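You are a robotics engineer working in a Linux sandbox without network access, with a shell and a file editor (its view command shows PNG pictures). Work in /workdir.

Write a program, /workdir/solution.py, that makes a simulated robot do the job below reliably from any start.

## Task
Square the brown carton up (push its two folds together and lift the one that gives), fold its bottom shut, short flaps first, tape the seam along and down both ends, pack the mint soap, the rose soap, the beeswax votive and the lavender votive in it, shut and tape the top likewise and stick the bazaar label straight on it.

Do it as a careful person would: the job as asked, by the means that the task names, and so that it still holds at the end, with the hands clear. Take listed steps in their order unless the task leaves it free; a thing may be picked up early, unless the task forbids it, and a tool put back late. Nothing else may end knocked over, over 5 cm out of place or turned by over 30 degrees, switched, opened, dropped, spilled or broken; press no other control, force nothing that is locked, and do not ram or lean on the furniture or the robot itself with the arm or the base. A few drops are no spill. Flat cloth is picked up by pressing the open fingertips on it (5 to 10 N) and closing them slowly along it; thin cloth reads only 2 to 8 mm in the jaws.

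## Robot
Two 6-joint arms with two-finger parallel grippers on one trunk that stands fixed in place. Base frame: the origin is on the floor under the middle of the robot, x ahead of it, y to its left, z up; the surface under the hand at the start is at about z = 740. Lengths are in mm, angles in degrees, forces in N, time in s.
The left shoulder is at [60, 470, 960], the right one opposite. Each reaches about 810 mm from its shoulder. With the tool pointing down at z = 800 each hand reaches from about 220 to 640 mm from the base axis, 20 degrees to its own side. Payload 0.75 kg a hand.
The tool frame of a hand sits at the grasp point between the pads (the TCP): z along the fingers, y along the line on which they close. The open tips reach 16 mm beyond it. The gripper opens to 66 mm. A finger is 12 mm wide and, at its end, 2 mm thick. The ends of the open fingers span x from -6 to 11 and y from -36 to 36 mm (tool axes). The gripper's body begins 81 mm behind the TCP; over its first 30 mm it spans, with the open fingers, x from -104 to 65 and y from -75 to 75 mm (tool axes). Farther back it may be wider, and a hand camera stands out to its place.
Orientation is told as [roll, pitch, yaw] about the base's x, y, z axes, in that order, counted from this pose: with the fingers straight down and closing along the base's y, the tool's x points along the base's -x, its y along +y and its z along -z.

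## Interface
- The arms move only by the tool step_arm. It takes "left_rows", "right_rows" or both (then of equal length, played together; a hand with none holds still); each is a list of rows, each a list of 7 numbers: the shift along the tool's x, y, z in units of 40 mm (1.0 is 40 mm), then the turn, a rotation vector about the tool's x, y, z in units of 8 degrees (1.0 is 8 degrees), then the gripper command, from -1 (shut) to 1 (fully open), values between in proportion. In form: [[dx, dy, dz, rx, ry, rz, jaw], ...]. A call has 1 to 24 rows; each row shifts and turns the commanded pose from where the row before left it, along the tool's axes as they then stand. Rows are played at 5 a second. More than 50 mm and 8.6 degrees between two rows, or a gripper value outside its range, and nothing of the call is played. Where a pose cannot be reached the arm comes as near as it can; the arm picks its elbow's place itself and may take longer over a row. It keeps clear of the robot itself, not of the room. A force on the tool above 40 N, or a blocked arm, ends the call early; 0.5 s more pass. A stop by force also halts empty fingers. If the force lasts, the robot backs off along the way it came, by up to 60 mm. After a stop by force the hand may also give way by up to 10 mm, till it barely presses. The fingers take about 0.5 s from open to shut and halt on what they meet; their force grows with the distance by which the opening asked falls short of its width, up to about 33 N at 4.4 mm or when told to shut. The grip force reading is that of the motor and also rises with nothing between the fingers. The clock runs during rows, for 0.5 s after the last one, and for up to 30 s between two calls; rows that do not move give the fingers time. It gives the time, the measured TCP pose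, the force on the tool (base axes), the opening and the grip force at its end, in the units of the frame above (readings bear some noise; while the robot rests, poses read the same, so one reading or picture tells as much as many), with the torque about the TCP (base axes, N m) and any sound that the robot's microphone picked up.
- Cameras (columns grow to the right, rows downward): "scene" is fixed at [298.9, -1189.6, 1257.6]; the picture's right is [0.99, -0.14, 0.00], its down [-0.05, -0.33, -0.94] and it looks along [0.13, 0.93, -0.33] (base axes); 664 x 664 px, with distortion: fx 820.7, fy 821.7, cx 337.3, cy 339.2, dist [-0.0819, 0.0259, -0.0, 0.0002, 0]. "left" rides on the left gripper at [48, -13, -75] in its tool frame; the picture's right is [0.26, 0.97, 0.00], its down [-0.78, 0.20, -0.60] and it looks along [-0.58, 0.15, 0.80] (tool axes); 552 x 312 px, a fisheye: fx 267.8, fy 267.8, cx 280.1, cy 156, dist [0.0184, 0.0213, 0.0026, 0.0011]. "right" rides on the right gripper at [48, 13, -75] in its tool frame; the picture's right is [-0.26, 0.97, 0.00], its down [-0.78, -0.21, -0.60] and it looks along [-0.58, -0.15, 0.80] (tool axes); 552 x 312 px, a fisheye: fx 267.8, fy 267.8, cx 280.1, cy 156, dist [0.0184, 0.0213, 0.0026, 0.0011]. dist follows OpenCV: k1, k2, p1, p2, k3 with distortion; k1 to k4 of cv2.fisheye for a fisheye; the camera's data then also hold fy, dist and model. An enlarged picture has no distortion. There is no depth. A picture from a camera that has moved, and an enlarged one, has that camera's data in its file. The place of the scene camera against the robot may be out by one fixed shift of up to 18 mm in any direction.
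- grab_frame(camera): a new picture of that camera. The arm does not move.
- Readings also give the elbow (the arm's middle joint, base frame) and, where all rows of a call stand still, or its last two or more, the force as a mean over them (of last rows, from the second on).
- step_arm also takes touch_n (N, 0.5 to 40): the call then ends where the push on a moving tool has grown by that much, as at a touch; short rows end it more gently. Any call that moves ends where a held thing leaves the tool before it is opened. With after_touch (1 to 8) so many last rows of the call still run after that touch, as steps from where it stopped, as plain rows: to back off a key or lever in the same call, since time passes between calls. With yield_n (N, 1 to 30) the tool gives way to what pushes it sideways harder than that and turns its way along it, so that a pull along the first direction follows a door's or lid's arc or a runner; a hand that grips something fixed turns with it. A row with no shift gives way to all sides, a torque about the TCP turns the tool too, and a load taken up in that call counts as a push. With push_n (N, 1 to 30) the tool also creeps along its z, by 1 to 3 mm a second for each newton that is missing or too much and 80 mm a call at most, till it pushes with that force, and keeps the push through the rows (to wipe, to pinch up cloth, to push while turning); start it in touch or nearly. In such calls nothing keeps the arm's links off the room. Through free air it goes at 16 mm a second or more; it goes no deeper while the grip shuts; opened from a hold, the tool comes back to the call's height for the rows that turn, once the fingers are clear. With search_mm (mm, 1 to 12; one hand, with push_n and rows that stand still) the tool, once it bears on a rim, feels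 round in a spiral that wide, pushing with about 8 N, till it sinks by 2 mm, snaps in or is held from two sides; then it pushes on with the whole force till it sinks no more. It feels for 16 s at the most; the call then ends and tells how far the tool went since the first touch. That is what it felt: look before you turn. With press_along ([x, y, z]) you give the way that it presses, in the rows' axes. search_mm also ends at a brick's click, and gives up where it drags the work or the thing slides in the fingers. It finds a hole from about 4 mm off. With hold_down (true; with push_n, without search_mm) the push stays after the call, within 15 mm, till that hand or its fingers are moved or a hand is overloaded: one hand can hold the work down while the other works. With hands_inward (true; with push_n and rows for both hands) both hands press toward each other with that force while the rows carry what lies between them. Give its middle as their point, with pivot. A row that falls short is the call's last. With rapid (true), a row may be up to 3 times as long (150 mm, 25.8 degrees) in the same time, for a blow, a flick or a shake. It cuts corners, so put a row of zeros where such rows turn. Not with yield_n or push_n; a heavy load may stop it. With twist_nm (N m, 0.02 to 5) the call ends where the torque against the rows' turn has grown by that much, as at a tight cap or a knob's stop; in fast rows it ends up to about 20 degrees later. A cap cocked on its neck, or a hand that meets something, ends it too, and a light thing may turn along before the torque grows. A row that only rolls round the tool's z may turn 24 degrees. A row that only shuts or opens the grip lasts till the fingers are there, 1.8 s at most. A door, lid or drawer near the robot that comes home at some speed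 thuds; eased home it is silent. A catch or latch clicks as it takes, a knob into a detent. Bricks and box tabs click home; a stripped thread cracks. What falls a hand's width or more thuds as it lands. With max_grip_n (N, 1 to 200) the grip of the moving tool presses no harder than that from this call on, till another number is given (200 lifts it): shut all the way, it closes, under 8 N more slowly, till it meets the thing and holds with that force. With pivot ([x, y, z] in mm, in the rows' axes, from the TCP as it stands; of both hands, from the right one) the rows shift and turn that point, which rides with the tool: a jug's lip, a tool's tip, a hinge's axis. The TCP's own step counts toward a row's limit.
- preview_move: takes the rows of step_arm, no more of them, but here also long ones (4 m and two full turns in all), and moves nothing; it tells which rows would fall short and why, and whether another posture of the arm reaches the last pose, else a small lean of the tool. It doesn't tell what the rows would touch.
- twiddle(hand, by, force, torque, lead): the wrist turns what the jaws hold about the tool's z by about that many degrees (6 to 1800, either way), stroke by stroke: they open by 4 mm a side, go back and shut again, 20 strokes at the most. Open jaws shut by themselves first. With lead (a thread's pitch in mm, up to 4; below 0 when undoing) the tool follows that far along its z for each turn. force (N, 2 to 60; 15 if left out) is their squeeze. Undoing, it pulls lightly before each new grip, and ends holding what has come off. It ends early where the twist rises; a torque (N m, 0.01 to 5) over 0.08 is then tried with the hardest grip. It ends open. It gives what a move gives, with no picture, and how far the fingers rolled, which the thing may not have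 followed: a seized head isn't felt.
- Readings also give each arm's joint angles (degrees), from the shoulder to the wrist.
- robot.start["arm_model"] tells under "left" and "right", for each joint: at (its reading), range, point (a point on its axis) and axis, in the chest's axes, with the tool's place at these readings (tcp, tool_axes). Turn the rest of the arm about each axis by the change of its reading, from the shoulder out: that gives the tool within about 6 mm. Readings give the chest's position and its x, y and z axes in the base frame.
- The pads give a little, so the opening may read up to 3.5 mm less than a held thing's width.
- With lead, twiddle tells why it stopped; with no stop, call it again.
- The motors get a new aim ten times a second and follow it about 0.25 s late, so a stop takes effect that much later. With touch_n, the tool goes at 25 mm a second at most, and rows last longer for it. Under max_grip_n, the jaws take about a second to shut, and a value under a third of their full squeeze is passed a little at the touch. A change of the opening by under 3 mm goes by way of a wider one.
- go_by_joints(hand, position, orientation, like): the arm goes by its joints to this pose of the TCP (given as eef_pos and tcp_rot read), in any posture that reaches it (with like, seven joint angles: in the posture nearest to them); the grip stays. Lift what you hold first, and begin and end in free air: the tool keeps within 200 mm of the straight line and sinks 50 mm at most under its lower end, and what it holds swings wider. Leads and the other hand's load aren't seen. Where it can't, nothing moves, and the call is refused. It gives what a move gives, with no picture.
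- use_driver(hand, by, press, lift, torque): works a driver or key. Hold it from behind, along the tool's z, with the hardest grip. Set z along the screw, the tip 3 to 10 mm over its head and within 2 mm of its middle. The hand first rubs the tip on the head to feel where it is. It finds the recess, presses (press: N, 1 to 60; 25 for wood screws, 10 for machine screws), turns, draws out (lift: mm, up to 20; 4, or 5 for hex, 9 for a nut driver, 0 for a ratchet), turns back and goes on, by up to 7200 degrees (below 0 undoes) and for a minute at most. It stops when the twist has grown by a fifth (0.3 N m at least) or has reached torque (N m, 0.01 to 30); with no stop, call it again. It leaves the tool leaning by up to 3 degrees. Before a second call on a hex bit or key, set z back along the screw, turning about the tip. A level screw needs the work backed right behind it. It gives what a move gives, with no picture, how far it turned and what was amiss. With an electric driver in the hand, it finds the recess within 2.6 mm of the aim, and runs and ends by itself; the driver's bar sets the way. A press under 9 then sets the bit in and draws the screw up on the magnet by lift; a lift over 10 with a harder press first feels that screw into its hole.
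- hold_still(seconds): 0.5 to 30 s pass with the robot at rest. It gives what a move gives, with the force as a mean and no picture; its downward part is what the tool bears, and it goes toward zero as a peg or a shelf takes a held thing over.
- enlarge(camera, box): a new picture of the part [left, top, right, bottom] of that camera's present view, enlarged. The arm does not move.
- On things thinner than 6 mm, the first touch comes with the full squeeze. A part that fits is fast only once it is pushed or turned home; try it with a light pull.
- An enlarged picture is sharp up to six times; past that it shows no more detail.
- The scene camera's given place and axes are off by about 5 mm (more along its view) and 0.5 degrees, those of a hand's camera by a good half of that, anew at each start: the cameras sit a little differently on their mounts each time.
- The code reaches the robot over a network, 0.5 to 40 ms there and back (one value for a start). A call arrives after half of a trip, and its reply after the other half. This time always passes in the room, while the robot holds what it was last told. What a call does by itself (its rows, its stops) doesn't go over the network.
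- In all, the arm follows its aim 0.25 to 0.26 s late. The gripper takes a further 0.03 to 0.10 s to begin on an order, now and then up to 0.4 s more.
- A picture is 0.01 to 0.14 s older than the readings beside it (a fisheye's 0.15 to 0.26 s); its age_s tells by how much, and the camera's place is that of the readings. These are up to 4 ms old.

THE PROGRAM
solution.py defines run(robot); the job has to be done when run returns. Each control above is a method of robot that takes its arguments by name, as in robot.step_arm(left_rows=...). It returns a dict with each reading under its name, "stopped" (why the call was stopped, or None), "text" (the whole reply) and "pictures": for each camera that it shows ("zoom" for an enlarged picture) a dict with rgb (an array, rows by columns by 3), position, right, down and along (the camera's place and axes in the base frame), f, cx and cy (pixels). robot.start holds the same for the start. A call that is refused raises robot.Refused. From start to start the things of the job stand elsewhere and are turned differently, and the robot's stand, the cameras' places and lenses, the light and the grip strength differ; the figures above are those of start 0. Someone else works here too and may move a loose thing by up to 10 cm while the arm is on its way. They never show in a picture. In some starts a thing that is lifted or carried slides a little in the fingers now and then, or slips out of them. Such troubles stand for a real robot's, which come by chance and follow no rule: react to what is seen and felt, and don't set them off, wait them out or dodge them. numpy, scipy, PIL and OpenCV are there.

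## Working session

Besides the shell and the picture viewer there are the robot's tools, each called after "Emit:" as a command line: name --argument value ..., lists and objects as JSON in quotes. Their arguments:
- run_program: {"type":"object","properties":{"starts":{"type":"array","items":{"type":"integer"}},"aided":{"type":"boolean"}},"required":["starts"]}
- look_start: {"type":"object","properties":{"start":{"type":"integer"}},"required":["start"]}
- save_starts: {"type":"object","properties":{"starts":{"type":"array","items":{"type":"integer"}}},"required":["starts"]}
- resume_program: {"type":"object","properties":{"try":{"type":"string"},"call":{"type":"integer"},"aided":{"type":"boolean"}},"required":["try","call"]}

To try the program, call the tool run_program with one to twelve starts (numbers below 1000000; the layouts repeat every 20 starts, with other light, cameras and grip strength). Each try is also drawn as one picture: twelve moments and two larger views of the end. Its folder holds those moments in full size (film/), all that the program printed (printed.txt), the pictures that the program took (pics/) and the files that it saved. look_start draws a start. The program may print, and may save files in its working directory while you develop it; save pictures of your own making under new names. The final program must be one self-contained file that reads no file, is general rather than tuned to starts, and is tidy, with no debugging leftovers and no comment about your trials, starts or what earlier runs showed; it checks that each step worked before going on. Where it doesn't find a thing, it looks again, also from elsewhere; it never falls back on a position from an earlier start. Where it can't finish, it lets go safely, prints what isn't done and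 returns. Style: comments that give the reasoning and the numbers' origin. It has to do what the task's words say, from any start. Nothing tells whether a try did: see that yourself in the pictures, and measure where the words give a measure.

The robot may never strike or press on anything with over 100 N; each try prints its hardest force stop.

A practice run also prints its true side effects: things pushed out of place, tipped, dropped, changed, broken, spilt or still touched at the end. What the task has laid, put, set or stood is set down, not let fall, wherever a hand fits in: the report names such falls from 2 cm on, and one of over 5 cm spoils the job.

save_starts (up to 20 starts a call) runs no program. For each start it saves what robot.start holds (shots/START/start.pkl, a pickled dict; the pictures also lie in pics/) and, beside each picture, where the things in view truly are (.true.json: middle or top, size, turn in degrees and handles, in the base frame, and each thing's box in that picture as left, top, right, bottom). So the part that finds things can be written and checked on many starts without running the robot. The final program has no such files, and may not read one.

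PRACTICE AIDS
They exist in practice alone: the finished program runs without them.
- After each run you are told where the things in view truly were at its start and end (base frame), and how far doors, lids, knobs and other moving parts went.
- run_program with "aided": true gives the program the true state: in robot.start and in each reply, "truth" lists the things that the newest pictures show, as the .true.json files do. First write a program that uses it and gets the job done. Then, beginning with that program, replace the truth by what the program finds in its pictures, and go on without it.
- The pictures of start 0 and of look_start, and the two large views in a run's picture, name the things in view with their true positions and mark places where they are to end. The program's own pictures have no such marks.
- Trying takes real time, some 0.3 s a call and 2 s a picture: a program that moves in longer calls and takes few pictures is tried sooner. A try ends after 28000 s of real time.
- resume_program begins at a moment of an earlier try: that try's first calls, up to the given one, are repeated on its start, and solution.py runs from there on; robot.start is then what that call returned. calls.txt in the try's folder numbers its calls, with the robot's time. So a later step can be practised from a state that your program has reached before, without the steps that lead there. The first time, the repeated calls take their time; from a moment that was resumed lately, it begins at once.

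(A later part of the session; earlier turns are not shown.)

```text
truly, parts that move: brown carton front bottom flap turns from 90 (shut) to 0 (open) degrees: 0 at the start, -1.5 to 90.4 on the way, 90 at the end; brown carton back bottom flap turns from 90 (shut) to 0 (open) degrees: 0 at the start, -2.7 to 90.4 on the way, 90 at the end; brown carton left bottom flap turns from 90 (shut) to 0 (open) degrees: 0 at the start, -0.1 to 172 on the way, 89.7 at the end; brown carton back wall turns from 90 (shut) to 0 (open) degrees: 178 at the start, 62.2 to 178 on the way, 91.9 at the end; brown carton left wall turns from 90 (shut) to 0 (open) degrees: 2 at the start, 2 to 117.8 on the way, 88.1 at the end; brown carton right bottom flap turns from 90 (shut) to 0 (open) degrees: -0 at the start, -0 to 169.7 on the way, 89.7 at the end; brown carton right wall turns from 90 (shut) to 0 (open) degrees: 2 at the start, 2 to 117.8 on the way, 88.1 at the end; brown carton left top flap turns from 90 (shut) to 0 (open) degrees: 0 at the start, 0 to 165.5 on the way, 90 at the end
The carton is packed, taped and labelled.

start 126: the program ran to its end; ended at 1994 s after 1036 calls; force stops 0; side effects: none; picture: runs/095_start126/film.png
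truly, at the start (base frame, mm): brown carton middle [460.0, -200.0, 742.0], turned -90.0 degrees; mint soap middle [486.0, -53.0, 753.0], turned -88.0 degrees; brown carton inside top [415.0, -200.0, 818.0], turned -90.0 degrees; rose soap middle [516.0, 127.0, 753.0], turned 97.0 degrees; beeswax votive middle [319.0, 124.0, 758.0], turned -166.0 degrees; lavender votive middle [343.0, -8.0, 758.0], turned 25.0 degrees; bazaar label middle [625.0, 70.0, 815.0], turned -90.0 degrees; brown carton back bottom flap middle [371.0, -350.0, 751.0], turned to 0.0 degrees (shut 90.0, open 0.0); brown carton front bottom flap middle [371.0, -200.0, 742.0], turned to 0.0 degrees (shut 90.0, open 0.0); brown carton left bottom flap middle [375.0, -165.0, 748.0], turned to 0.0 degrees (shut 90.0, open 0.0); brown carton back wall middle [460.0, -350.0, 751.0], turned to 178.0 degrees (shut 90.0, open 0.0); brown carton left wall middle [460.0, -165.0, 748.0], turned to 2.0 degrees (shut 90.0, open 0.0); brown carton back top flap middle [549.0, -350.0, 751.0], turned to 0.0 degrees (shut 90.0, open 0.0); brown carton front top flap middle [549.0, -200.0, 742.0], turned to 0.0 degrees (shut 90.0, open 0.0); brown carton left top flap middle [545.0, -165.0, 748.0], turned to 0.0 degrees (shut 90.0, open 0.0); label feeder middle [651.0, 70.0, 777.0], turned -90.0 degrees
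truly, at the end (base frame, mm): brown carton middle [444.0, -138.0, 792.0], turned -45.0 degrees; bazaar label middle [409.0, -173.0, 845.0], turned -134.0 degrees; brown carton back top flap middle [366.0, -223.0, 843.0], turned to 90.2 degrees (shut 90.0, open 0.0); brown carton right top flap middle [443.0, -247.0, 839.0], turned to 90.0 degrees (shut 90.0, open 0.0); brown carton back wall middle [339.0, -251.0, 792.0], turned to 91.8 degrees (shut 90.0, open 0.0); brown carton right wall middle [471.0, -273.0, 792.0], turned to 88.2 degrees (shut 90.0, open 0.0); brown carton front top flap middle [417.0, -165.0, 843.0], turned to 90.3 degrees (shut 90.0, open 0.0); brown carton left top flap middle [340.0, -142.0, 839.0], turned to 90.0 degrees (shut 90.0, open 0.0); red tape gun middle [514.0, -599.0, 769.0], turned 10.0 degrees; brown carton left wall middle [312.0, -116.0, 792.0], turned to 88.2 degrees (shut 90.0, open 0.0); brown carton front bottom flap middle [417.0, -165.0, 742.0], turned to 90.0 degrees (shut 90.0, open 0.0)
truly, parts that move: brown carton back bottom flap turns from 90 (shut) to 0 (open) degrees: 0 at the start, -2 to 90.5 on the way, 90 at the end; brown carton front bottom flap turns from 90 (shut) to 0 (open) degrees: 0 at the start, -1.4 to 90.4 on the way, 90 at the end; brown carton left bottom flap turns from 90 (shut) to 0 (open) degrees: 0 at the start, 0 to 172 on the way, 89.7 at the end; brown carton back wall turns from 90 (shut) to 0 (open) degrees: 178 at the start, 63.6 to 178 on the way, 91.8 at the end; brown carton left wall turns from 90 (shut) to 0 (open) degrees: 2 at the start, 2 to 116.4 on the way, 88.2 at the end; brown carton back top flap turns from 90 (shut) to 0 (open) degrees: 0 at the start, -29.2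 to 90.4 on the way, 90.2 at the end; brown carton front top flap turns from 90 (shut) to 0 (open) degrees: 0 at the start, -55.7 to 90.4 on the way, 90.3 at the end; brown carton left top flap turns from 90 (shut) to 0 (open) degrees: 0 at the start, 0 to 168.8 on the way, 90 at the end
The carton is packed, taped and labelled.

start 127: the program ran to its end; ended at 1693 s after 924 calls; force stops 0; side effects: none; picture: runs/095_start127/film.png
truly, at the start (base frame, mm): brown carton middle [423.0, -139.0, 742.0], turned -78.0 degrees; mint soap middle [397.0, 140.0, 753.0], turned -68.0 degrees; brown carton inside top [379.0, -148.0, 818.0], turned -78.0 degrees; rose soap middle [605.0, 219.0, 753.0], turned 108.0 degrees; beeswax votive middle [394.0, 236.0, 758.0], turned -138.0 degrees; lavender votive middle [431.0, 33.0, 758.0], turned -157.0 degrees; bazaar label middle [535.0, 99.0, 815.0], turned -101.0 degrees; brown carton left bottom flap middle [333.0, -122.0, 748.0], turned to 0.0 degrees (shut 90.0, open 0.0); brown carton front bottom flap middle [336.0, -157.0, 742.0], turned to 0.0 degrees (shut 90.0, open 0.0); brown carton left wall middle [416.0, -105.0, 748.0], turned to 2.0 degrees (shut 90.0, open 0.0); brown carton back bottom flap middle [367.0, -304.0, 751.0], turned to 0.0 degrees (shut 90.0, open 0.0); brown carton left top flap middle [499.0, -87.0, 748.0], turned to 0.0 degrees (shut 90.0, open 0.0); brown carton back wall middle [454.0, -286.0, 751.0], turned to 178.0 degrees (shut 90.0, open 0.0); brown carton front top flap middle [510.0, -121.0, 742.0], turned to 0.0 degrees (shut 90.0, open 0.0); brown carton back top flap middle [541.0, -267.0, 751.0], turned to 0.0 degrees (shut 90.0, open 0.0);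 label feeder middle [560.0, 94.0, 777.0], turned -101.0 degrees
truly, at the end (base frame, mm): brown carton middle [456.0, -140.0, 792.0], turned -47.0 degrees; bazaar label middle [421.0, -176.0, 845.0], turned -136.0 degrees; brown carton back top flap middle [377.0, -224.0, 843.0], turned to 90.2 degrees (shut 90.0, open 0.0); brown carton right top flap middle [452.0, -250.0, 839.0], turned to 90.0 degrees (shut 90.0, open 0.0); brown carton back wall middle [349.0, -250.0, 792.0], turned to 92.6 degrees (shut 90.0, open 0.0); brown carton right wall middle [479.0, -276.0, 792.0], turned to 87.4 degrees (shut 90.0, open 0.0); brown carton front top flap middle [428.0, -166.0, 843.0], turned to 90.3 degrees (shut 90.0, open 0.0); brown carton left top flap middle [353.0, -141.0, 839.0], turned to 90.0 degrees (shut 90.0, open 0.0); red tape gun middle [539.0, -481.0, 769.0], turned 2.0 degrees; brown carton left wall middle [326.0, -114.0, 792.0], turned to 87.4 degrees (shut 90.0, open 0.0); label feeder middle [560.0, 94.0, 777.0], turned -101.0 degrees; brown carton front bottom flap middle [428.0, -166.0, 742.0], turned to 90.0 degrees (shut 90.0, open 0.0)
truly, parts that move: brown carton left bottom flap turns from 90 (shut) to 0 (open) degrees: 0 at the start, 0 to 168.5 on the way, 89.7 at the end; brown carton front bottom flap turns from 90 (shut) to 0 (open) degrees: 0 at the start, -1.5 to 90.4 on the way, 90 at the end; brown carton left wall turns from 90 (shut) to 0 (open) degrees: 2 at the start, 2 to 118.3 on the way, 87.4 at the end; brown carton back bottom flap turns from 90 (shut) to 0 (open) degrees: 0 at the start, -13.1 to 90.4 on the way, 90 at the end; brown carton left top flap turns from 90 (shut) to 0 (open) degrees: 0 at the start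, 0 to 169.6 on the way, 90 at the end; brown carton back wall turns from 90 (shut) to 0 (open) degrees: 178 at the start, 61.7 to 178 on the way, 92.6 at the end; brown carton front top flap turns from 90 (shut) to 0 (open) degrees: 0 at the start, -62.4 to 90.3 on the way, 90.3 at the end; brown carton back top flap turns from 90 (shut) to 0 (open) degrees: 0 at the start, -43.5 to 90.4 on the way, 90.2 at the end
The carton is packed, taped and labelled.

start 128: the program ran to its end; ended at 556 s after 215 calls; force stops 0; side effects: none; picture: runs/095_start128/film.png
truly, at the start (base frame, mm): brown carton middle [454.0, -125.0, 742.0], turned -65.0 degrees; mint soap middle [392.0, 204.0, 753.0], turned 61.0 degrees; brown carton inside top [413.0, -144.0, 818.0], turned -65.0 degrees; rose soap middle [517.0, 201.0, 753.0], turned -69.0 degrees; beeswax votive middle [393.0, 113.0, 758.0], turned -170.0 degrees; lavender votive middle [483.0, 77.0, 758.0], turned 166.0 degrees; bazaar label middle [644.0, 117.0, 815.0], turned -76.0 degrees; brown carton left bottom flap middle [362.0, -130.0, 748.0], turned to 0.0 degrees (shut 90.0, open 0.0); brown carton front bottom flap middle [374.0, -163.0, 742.0], turned to 0.0 degrees (shut 90.0, open 0.0); brown carton left wall middle [439.0, -94.0, 748.0], turned to 2.0 degrees (shut 90.0, open 0.0); brown carton left top flap middle [516.0, -57.0, 748.0], turned to 0.0 degrees (shut 90.0, open 0.0); brown carton back bottom flap middle [438.0, -299.0, 751.0], turned to 0.0 degrees (shut 90.0, open 0.0); brown carton front top flap middle [534.0, -87.0, 742.0], turned to 0.0 degrees (shut 90.0, open 0.0); brown carton back wall middle [518.0, -261.0, 751.0], turned to 178.0 degrees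 (shut 90.0, open 0.0); brown carton back top flap middle [598.0, -223.0, 751.0], turned to 0.0 degrees (shut 90.0, open 0.0); red tape gun middle [623.0, -424.0, 769.0], turned 14.0 degrees
truly, at the end (base frame, mm): brown carton middle [454.0, -125.0, 742.0], turned -65.0 degrees; mint soap middle [392.0, 204.0, 753.0], turned 61.0 degrees; brown carton inside top [413.0, -144.0, 818.0], turned -65.0 degrees; rose soap middle [517.0, 201.0, 753.0], turned -69.0 degrees; beeswax votive middle [393.0, 113.0, 758.0], turned -170.0 degrees; lavender votive middle [483.0, 77.0, 758.0], turned 166.0 degrees; bazaar label middle [644.0, 117.0, 815.0], turned -76.0 degrees; brown carton back bottom flap middle [438.0, -299.0, 751.0], turned to 0.0 degrees (shut 90.0, open 0.0); brown carton back wall middle [518.0, -261.0, 751.0], turned to 178.0 degrees (shut 90.0, open 0.0); brown carton front bottom flap middle [374.0, -163.0, 742.0], turned to 0.0 degrees (shut 90.0, open 0.0); red tape gun middle [623.0, -424.0, 769.0], turned 14.0 degrees; brown carton left bottom flap middle [362.0, -130.0, 748.0], turned to 0.0 degrees (shut 90.0, open 0.0)
truly, parts that move: brown carton left bottom flap turns from 90 (shut) to 0 (open) degrees: 0 at the start, 0 to 0 on the way, 0 at the end; brown carton front bottom flap turns from 90 (shut) to 0 (open) degrees: 0 at the start, 0 to 0 on the way, 0 at the end; brown carton left wall turns from 90 (shut) to 0 (open) degrees: 2 at the start, 2 to 2 on the way, 2 at the end; brown carton left top flap turns from 90 (shut) to 0 (open) degrees: 0 at the start, 0 to 0 on the way, 0 at the end; brown carton back bottom flap turns from 90 (shut) to 0 (open) degrees: 0 at the start, 0 to 0 on the way, 0 at the end; brown carton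 front top flap turns from 90 (shut) to 0 (open) degrees: 0 at the start, 0 to 0 on the way, 0 at the end; brown carton back wall turns from 90 (shut) to 0 (open) degrees: 178 at the start, 178 to 178 on the way, 178 at the end; brown carton back top flap turns from 90 (shut) to 0 (open) degrees: 0 at the start, 0 to 0 on the way, 0 at the end
Stopped, because the lavender votive is not to be seen. Not done: look the table over; square the carton; stand it on end; fold the bottom's short flaps; shut and tape the bottom; turn the carton over; spread the top's long flaps; pack the mint soap; pack the rose soap; pack the beeswax votive; pack the lavender votive; fold the top's short flaps; shut and tape the top; lay the label on; press the label down; tidy up.

start 129: the program ran to its end; ended at 2010 s after 1069 calls; force stops 0; side effects: none; picture: runs/095_start129/film.png
truly, at the start (base frame, mm): brown carton middle [346.0, -242.0, 742.0], turned -87.0 degrees; mint soap middle [367.0, 30.0, 753.0], turned -105.0 degrees; brown carton inside top [302.0, -244.0, 818.0], turned -87.0 degrees; rose soap middle [467.0, 64.0, 753.0], turned 93.0 degrees; beeswax votive middle [345.0, 120.0, 758.0], turned -22.0 degrees; lavender votive middle [355.0, -53.0, 758.0], turned 12.0 degrees; bazaar label middle [586.0, -47.0, 815.0], turned -85.0 degrees; brown carton back top flap middle [442.0, -388.0, 751.0], turned to 0.0 degrees (shut 90.0, open 0.0); brown carton back wall middle [353.0, -392.0, 751.0], turned to 178.0 degrees (shut 90.0, open 0.0); brown carton front top flap middle [435.0, -238.0, 742.0], turned to 0.0 degrees (shut 90.0, open 0.0); brown carton back bottom flap middle [264.0, -396.0, 751.0], turned to 0.0 degrees (shut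 90.0, open 0.0); label feeder middle [612.0, -44.0, 777.0], turned -85.0 degrees; brown carton left wall middle [345.0, -207.0, 748.0], turned to 2.0 degrees (shut 90.0, open 0.0); brown carton left top flap middle [430.0, -203.0, 748.0], turned to 0.0 degrees (shut 90.0, open 0.0); red tape gun middle [447.0, -605.0, 769.0], turned 25.0 degrees; brown carton left bottom flap middle [260.0, -211.0, 748.0], turned to 0.0 degrees (shut 90.0, open 0.0)
truly, at the end (base frame, mm): brown carton middle [459.0, -146.0, 792.0], turned -49.0 degrees; bazaar label middle [419.0, -180.0, 845.0], turned -139.0 degrees; brown carton back top flap middle [375.0, -226.0, 843.0], turned to 90.1 degrees (shut 90.0, open 0.0); brown carton right top flap middle [450.0, -255.0, 839.0], turned to 90.0 degrees (shut 90.0, open 0.0); brown carton back wall middle [346.0, -251.0, 792.0], turned to 92.5 degrees (shut 90.0, open 0.0); brown carton right wall middle [475.0, -283.0, 792.0], turned to 87.5 degrees (shut 90.0, open 0.0); red tape gun middle [458.0, -605.0, 769.0], turned 24.0 degrees; brown carton front top flap middle [430.0, -171.0, 843.0], turned to 90.3 degrees (shut 90.0, open 0.0); brown carton left top flap middle [356.0, -141.0, 839.0], turned to 90.0 degrees (shut 90.0, open 0.0); brown carton left wall middle [330.0, -113.0, 792.0], turned to 87.5 degrees (shut 90.0, open 0.0); brown carton left bottom flap middle [356.0, -141.0, 745.0], turned to 89.7 degrees (shut 90.0, open 0.0)
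truly, parts that move: brown carton back top flap turns from 90 (shut) to 0 (open) degrees: 0 at the start, -46.2 to 90.4 on the way, 90.1 at the end; brown carton back wall turns from 90 (shut) to 0 (open) degrees: 178 at the start, 63.9 to 178 on the way, 92.5 at the end; brown carton front top flap turns from 90 (shut) to 0 (open) degrees: 0 at the start, -35.6 to 90.3 on the way, 90.3 at the end; brown carton back bottom flap turns from 90 (shut) to 0 (open) degrees: 0 at the start, -13.1 to 90.4 on the way, 90 at the end; brown carton left wall turns from 90 (shut) to 0 (open) degrees: 2 at the start, 2 to 116.1 on the way, 87.5 at the end; brown carton left top flap turns from 90 (shut) to 0 (open) degrees: 0 at the start, -0.1 to 167.2 on the way, 90 at the end; brown carton left bottom flap turns from 90 (shut) to 0 (open) degrees: 0 at the start, 0 to 170.9 on the way, 89.7 at the end; brown carton front bottom flap turns from 90 (shut) to 0 (open) degrees: 0 at the start, -1.5 to 90.4 on the way, 90 at the end
The carton is packed, taped and labelled.

start 130: the program ran to its end; ended at 1947 s after 1037 calls; force stops 1, the hardest at 40 N; side effects: none; picture: runs/095_start130/film.png
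truly, at the start (base frame, mm): brown carton middle [439.0, -146.0, 742.0], turned -93.0 degrees; mint soap middle [297.0, 37.0, 753.0], turned 89.0 degrees; brown carton inside top [395.0, -144.0, 818.0], turned -93.0 degrees; rose soap middle [410.0, 147.0, 753.0], turned 34.0 degrees; beeswax votive middle [550.0, 10.0, 758.0], turned 175.0 degrees; lavender votive middle [460.0, 52.0, 758.0], turned 46.0 degrees; bazaar label middle [566.0, 125.0, 815.0], turned -90.0 degrees; brown carton left bottom flap middle [356.0, -107.0, 748.0], turned to 0.0 degrees (shut 90.0, open 0.0); brown carton front bottom flap middle [351.0, -141.0, 742.0], turned to 0.0 degrees (shut 90.0, open 0.0); brown carton left wall middle [441.0, -111.0, 748.0], turned to 2.0 degrees (shut 90.0, open 0.0); brown carton back bottom flap middle [343.0, -291.0, 751.0], turned to 0.0 degrees (shut 90.0, open 0.0); brown carton back wall middle [431.0, -296.0, 751.0], turned to 178.0 degrees (shut 90.0, open 0.0); brown carton left top flap middle [526.0, -116.0, 748.0], turned to 0.0 degrees (shut 90.0, open 0.0); brown carton front top flap middle [528.0, -151.0, 742.0], turned to 0.0 degrees (shut 90.0, open 0.0); label feeder middle [592.0, 125.0, 777.0], turned -90.0 degrees; brown carton back top flap middle [520.0, -301.0, 751.0], turned to 0.0 degrees (shut 90.0, open 0.0)
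truly, at the end (base frame, mm): brown carton middle [456.0, -151.0, 792.0], turned -48.0 degrees; bazaar label middle [423.0, -188.0, 845.0], turned -137.0 degrees; brown carton back top flap middle [375.0, -233.0, 843.0], turned to 90.2 degrees (shut 90.0, open 0.0); brown carton right top flap middle [450.0, -261.0, 839.0], turned to 90.1 degrees (shut 90.0, open 0.0); brown carton back wall middle [347.0, -259.0, 792.0], turned to 92.6 degrees (shut 90.0, open 0.0); brown carton right wall middle [477.0, -288.0, 792.0], turned to 87.4 degrees (shut 90.0, open 0.0); brown carton front top flap middle [428.0, -177.0, 843.0], turned to 90.3 degrees (shut 90.0, open 0.0); brown carton left top flap middle [353.0, -149.0, 839.0], turned to 90.0 degrees (shut 90.0, open 0.0); red tape gun middle [576.0, -484.0, 769.0], turned 21.0 degrees; brown carton left wall middle [326.0, -122.0, 792.0], turned to 87.4 degrees (shut 90.0, open 0.0); brown carton front bottom flap middle [428.0, -177.0, 742.0], turned to 90.0 degrees (shut 90.0, open 0.0); label feeder middle [593.0, 125.0, 777.0], turned -90.0 degrees
truly, parts that move: brown carton left bottom flap turns from 90 (shut) to 0 (open) degrees: 0 at the start, 0 to 169.2 on the way, 89.7 at the end; brown carton front bottom flap turns from 90 (shut) to 0 (open) degrees: 0 at the start, -1.5 to 90.4 on the way, 90 at the end; brown carton left wall turns from 90 (shut) to 0 (open) degrees: 2 at the start, 2 to 116.2 on the way, 87.4 at the end; brown carton back bottom flap turns from 90 (shut) to 0 (open) degrees: 0 at the start, -2.7 to 90.4 on the way, 90 at the end; brown carton back wall turns from 90 (shut) to 0 (open) degrees: 178 at the start, 63.8 to 178 on the way, 92.6 at the end; brown carton left top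 flap turns from 90 (shut) to 0 (open) degrees: 0 at the start, -0.1 to 168.7 on the way, 90 at the end; brown carton front top flap turns from 90 (shut) to 0 (open) degrees: 0 at the start, -43.1 to 90.3 on the way, 90.3 at the end; brown carton back top flap turns from 90 (shut) to 0 (open) degrees: 0 at the start, -51.9 to 90.4 on the way, 90.2 at the end
The carton is packed, taped and labelled.

start 131: the program ran to its end; ended at 2110 s after 1131 calls; force stops 0; side effects: none; picture: runs/095_start131/film.png
truly, at the start (base frame, mm): brown carton middle [458.0, -155.0, 742.0], turned -62.0 degrees; mint soap middle [301.0, -13.0, 753.0], turned 81.0 degrees; brown carton inside top [419.0, -176.0, 818.0], turned -62.0 degrees; rose soap middle [318.0, 83.0, 753.0], turned -128.0 degrees; beeswax votive middle [417.0, 96.0, 758.0], turned 5.0 degrees; lavender votive middle [491.0, 15.0, 758.0], turned -50.0 degrees; bazaar label middle [543.0, 151.0, 815.0], turned -96.0 degrees; brown carton left bottom flap middle [367.0, -164.0, 748.0], turned to 0.0 degrees (shut 90.0, open 0.0); brown carton front bottom flap middle [380.0, -197.0, 742.0], turned to 0.0 degrees (shut 90.0, open 0.0); label feeder middle [569.0, 148.0, 777.0], turned -96.0 degrees; brown carton left wall middle [442.0, -124.0, 748.0], turned to 2.0 degrees (shut 90.0, open 0.0); brown carton back bottom flap middle [449.0, -329.0, 751.0], turned to 0.0 degrees (shut 90.0, open 0.0); brown carton left top flap middle [517.0, -85.0, 748.0], turned to 0.0 degrees (shut 90.0, open 0.0); brown carton front top flap middle [537.0, -114.0, 742.0], turned to 0.0 degrees (shut 90.0, open 0.0); brown carton back wall middle [528.0, -288.0, 751.0], turned to 178.0 degrees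 (shut 90.0, open 0.0); brown carton right bottom flap middle [469.0, -359.0, 744.0], turned to -0.0 degrees (shut 90.0, open 0.0)
truly, at the end (base frame, mm): brown carton middle [460.0, -148.0, 792.0], turned -49.0 degrees; bazaar label middle [424.0, -181.0, 845.0], turned -139.0 degrees; brown carton back top flap middle [377.0, -228.0, 843.0], turned to 90.2 degrees (shut 90.0, open 0.0); brown carton right top flap middle [452.0, -257.0, 839.0], turned to 90.0 degrees (shut 90.0, open 0.0); brown carton back wall middle [349.0, -253.0, 792.0], turned to 92.5 degrees (shut 90.0, open 0.0); brown carton right wall middle [478.0, -285.0, 792.0], turned to 87.5 degrees (shut 90.0, open 0.0); brown carton front top flap middle [432.0, -173.0, 843.0], turned to 90.3 degrees (shut 90.0, open 0.0); brown carton left top flap middle [357.0, -144.0, 839.0], turned to 90.0 degrees (shut 90.0, open 0.0); brown carton back bottom flap middle [377.0, -228.0, 742.0], turned to 90.0 degrees (shut 90.0, open 0.0); red tape gun middle [547.0, -515.0, 769.0], turned 12.0 degrees; label feeder middle [569.0, 148.0, 777.0], turned -96.0 degrees; brown carton left wall middle [331.0, -116.0, 792.0], turned to 87.5 degrees (shut 90.0, open 0.0)
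truly, parts that move: brown carton left bottom flap turns from 90 (shut) to 0 (open) degrees: 0 at the start, 0 to 167.3 on the way, 89.7 at the end; brown carton front bottom flap turns from 90 (shut) to 0 (open) degrees: 0 at the start, -1.5 to 90.3 on the way, 90 at the end; brown carton left wall turns from 90 (shut) to 0 (open) degrees: 2 at the start, 2 to 117.9 on the way, 87.5 at the end; brown carton back bottom flap turns from 90 (shut) to 0 (open) degrees: 0 at the start, -2.8 to 90.3 on the way, 90 at the end; brown carton left top flap turns from 90 (shut) to 0 (open) degrees: 0 at the start, 0 to 161.9 on the way, 90 at the end; brown carton front top flap turns from 90 (shut) to 0 (open) degrees: 0 at the start, -29.8 to 90.4 on the way, 90.3 at the end; brown carton back wall turns from 90 (shut) to 0 (open) degrees: 178 at the start, 62.1 to 178 on the way, 92.5 at the end; brown carton right bottom flap turns from 90 (shut) to 0 (open) degrees: -0 at the start, -0 to 169.5 on the way, 89.7 at the end
The carton is packed, taped and labelled.
```

```bash
cd /workdir && wc -l fin/*.py && tail -30 runs/095_start120/calls.txt && cat runs/095_start120/printed.txt
```

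```text
   161 fin/01kin.py
    98 fin/02room.py
   278 fin/03see.py
   304 fin/04arm.py
   189 fin/05things.py
   215 fin/06find.py
   244 fin/07goods.py
   275 fin/08open.py
   225 fin/09flaps.py
   266 fin/10tape.py
    93 fin/11pack.py
   129 fin/12label.py
    85 fin/13job.py
  2562 total
452 830.9 s step_arm
453 832.4 s step_arm
454 837.7 s step_arm
455 838.4 s step_arm
456 838.4 s grab_frame
457 841.4 s step_arm
458 842.1 s step_arm
459 842.8 s step_arm
460 843.5 s step_arm
461 844.2 s step_arm
462 844.9 s step_arm
463 845.6 s step_arm
464 846.3 s step_arm
465 847.0 s step_arm
466 849.1 s step_arm
467 849.1 s grab_frame
468 850.4 s step_arm
469 851.3 s step_arm
470 852.2 s step_arm
471 853.1 s step_arm
472 854.0 s step_arm
473 856.9 s step_arm
474 861.9 s step_arm
475 864.0 s step_arm
476 866.3 s step_arm
477 873.7 s step_arm
478 877.4 s step_arm
479 878.4 s step_arm
480 880.9 s step_arm
481 883.4 s step_arm
Stopped, because the left arm cannot reach [ 462. -106. 1059.] that way. Not done: shut and tape the bottom; turn the carton over; spread the top's long flaps; pack the mint soap; pack the rose soap; pack the beeswax votive; pack the lavender votive; fold the top's short flaps; shut and tape the top; lay the label on; press the label down; tidy up.
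The hands stay where they are, because the left arm cannot reach [ 462. -106. 1059.] that way.
```

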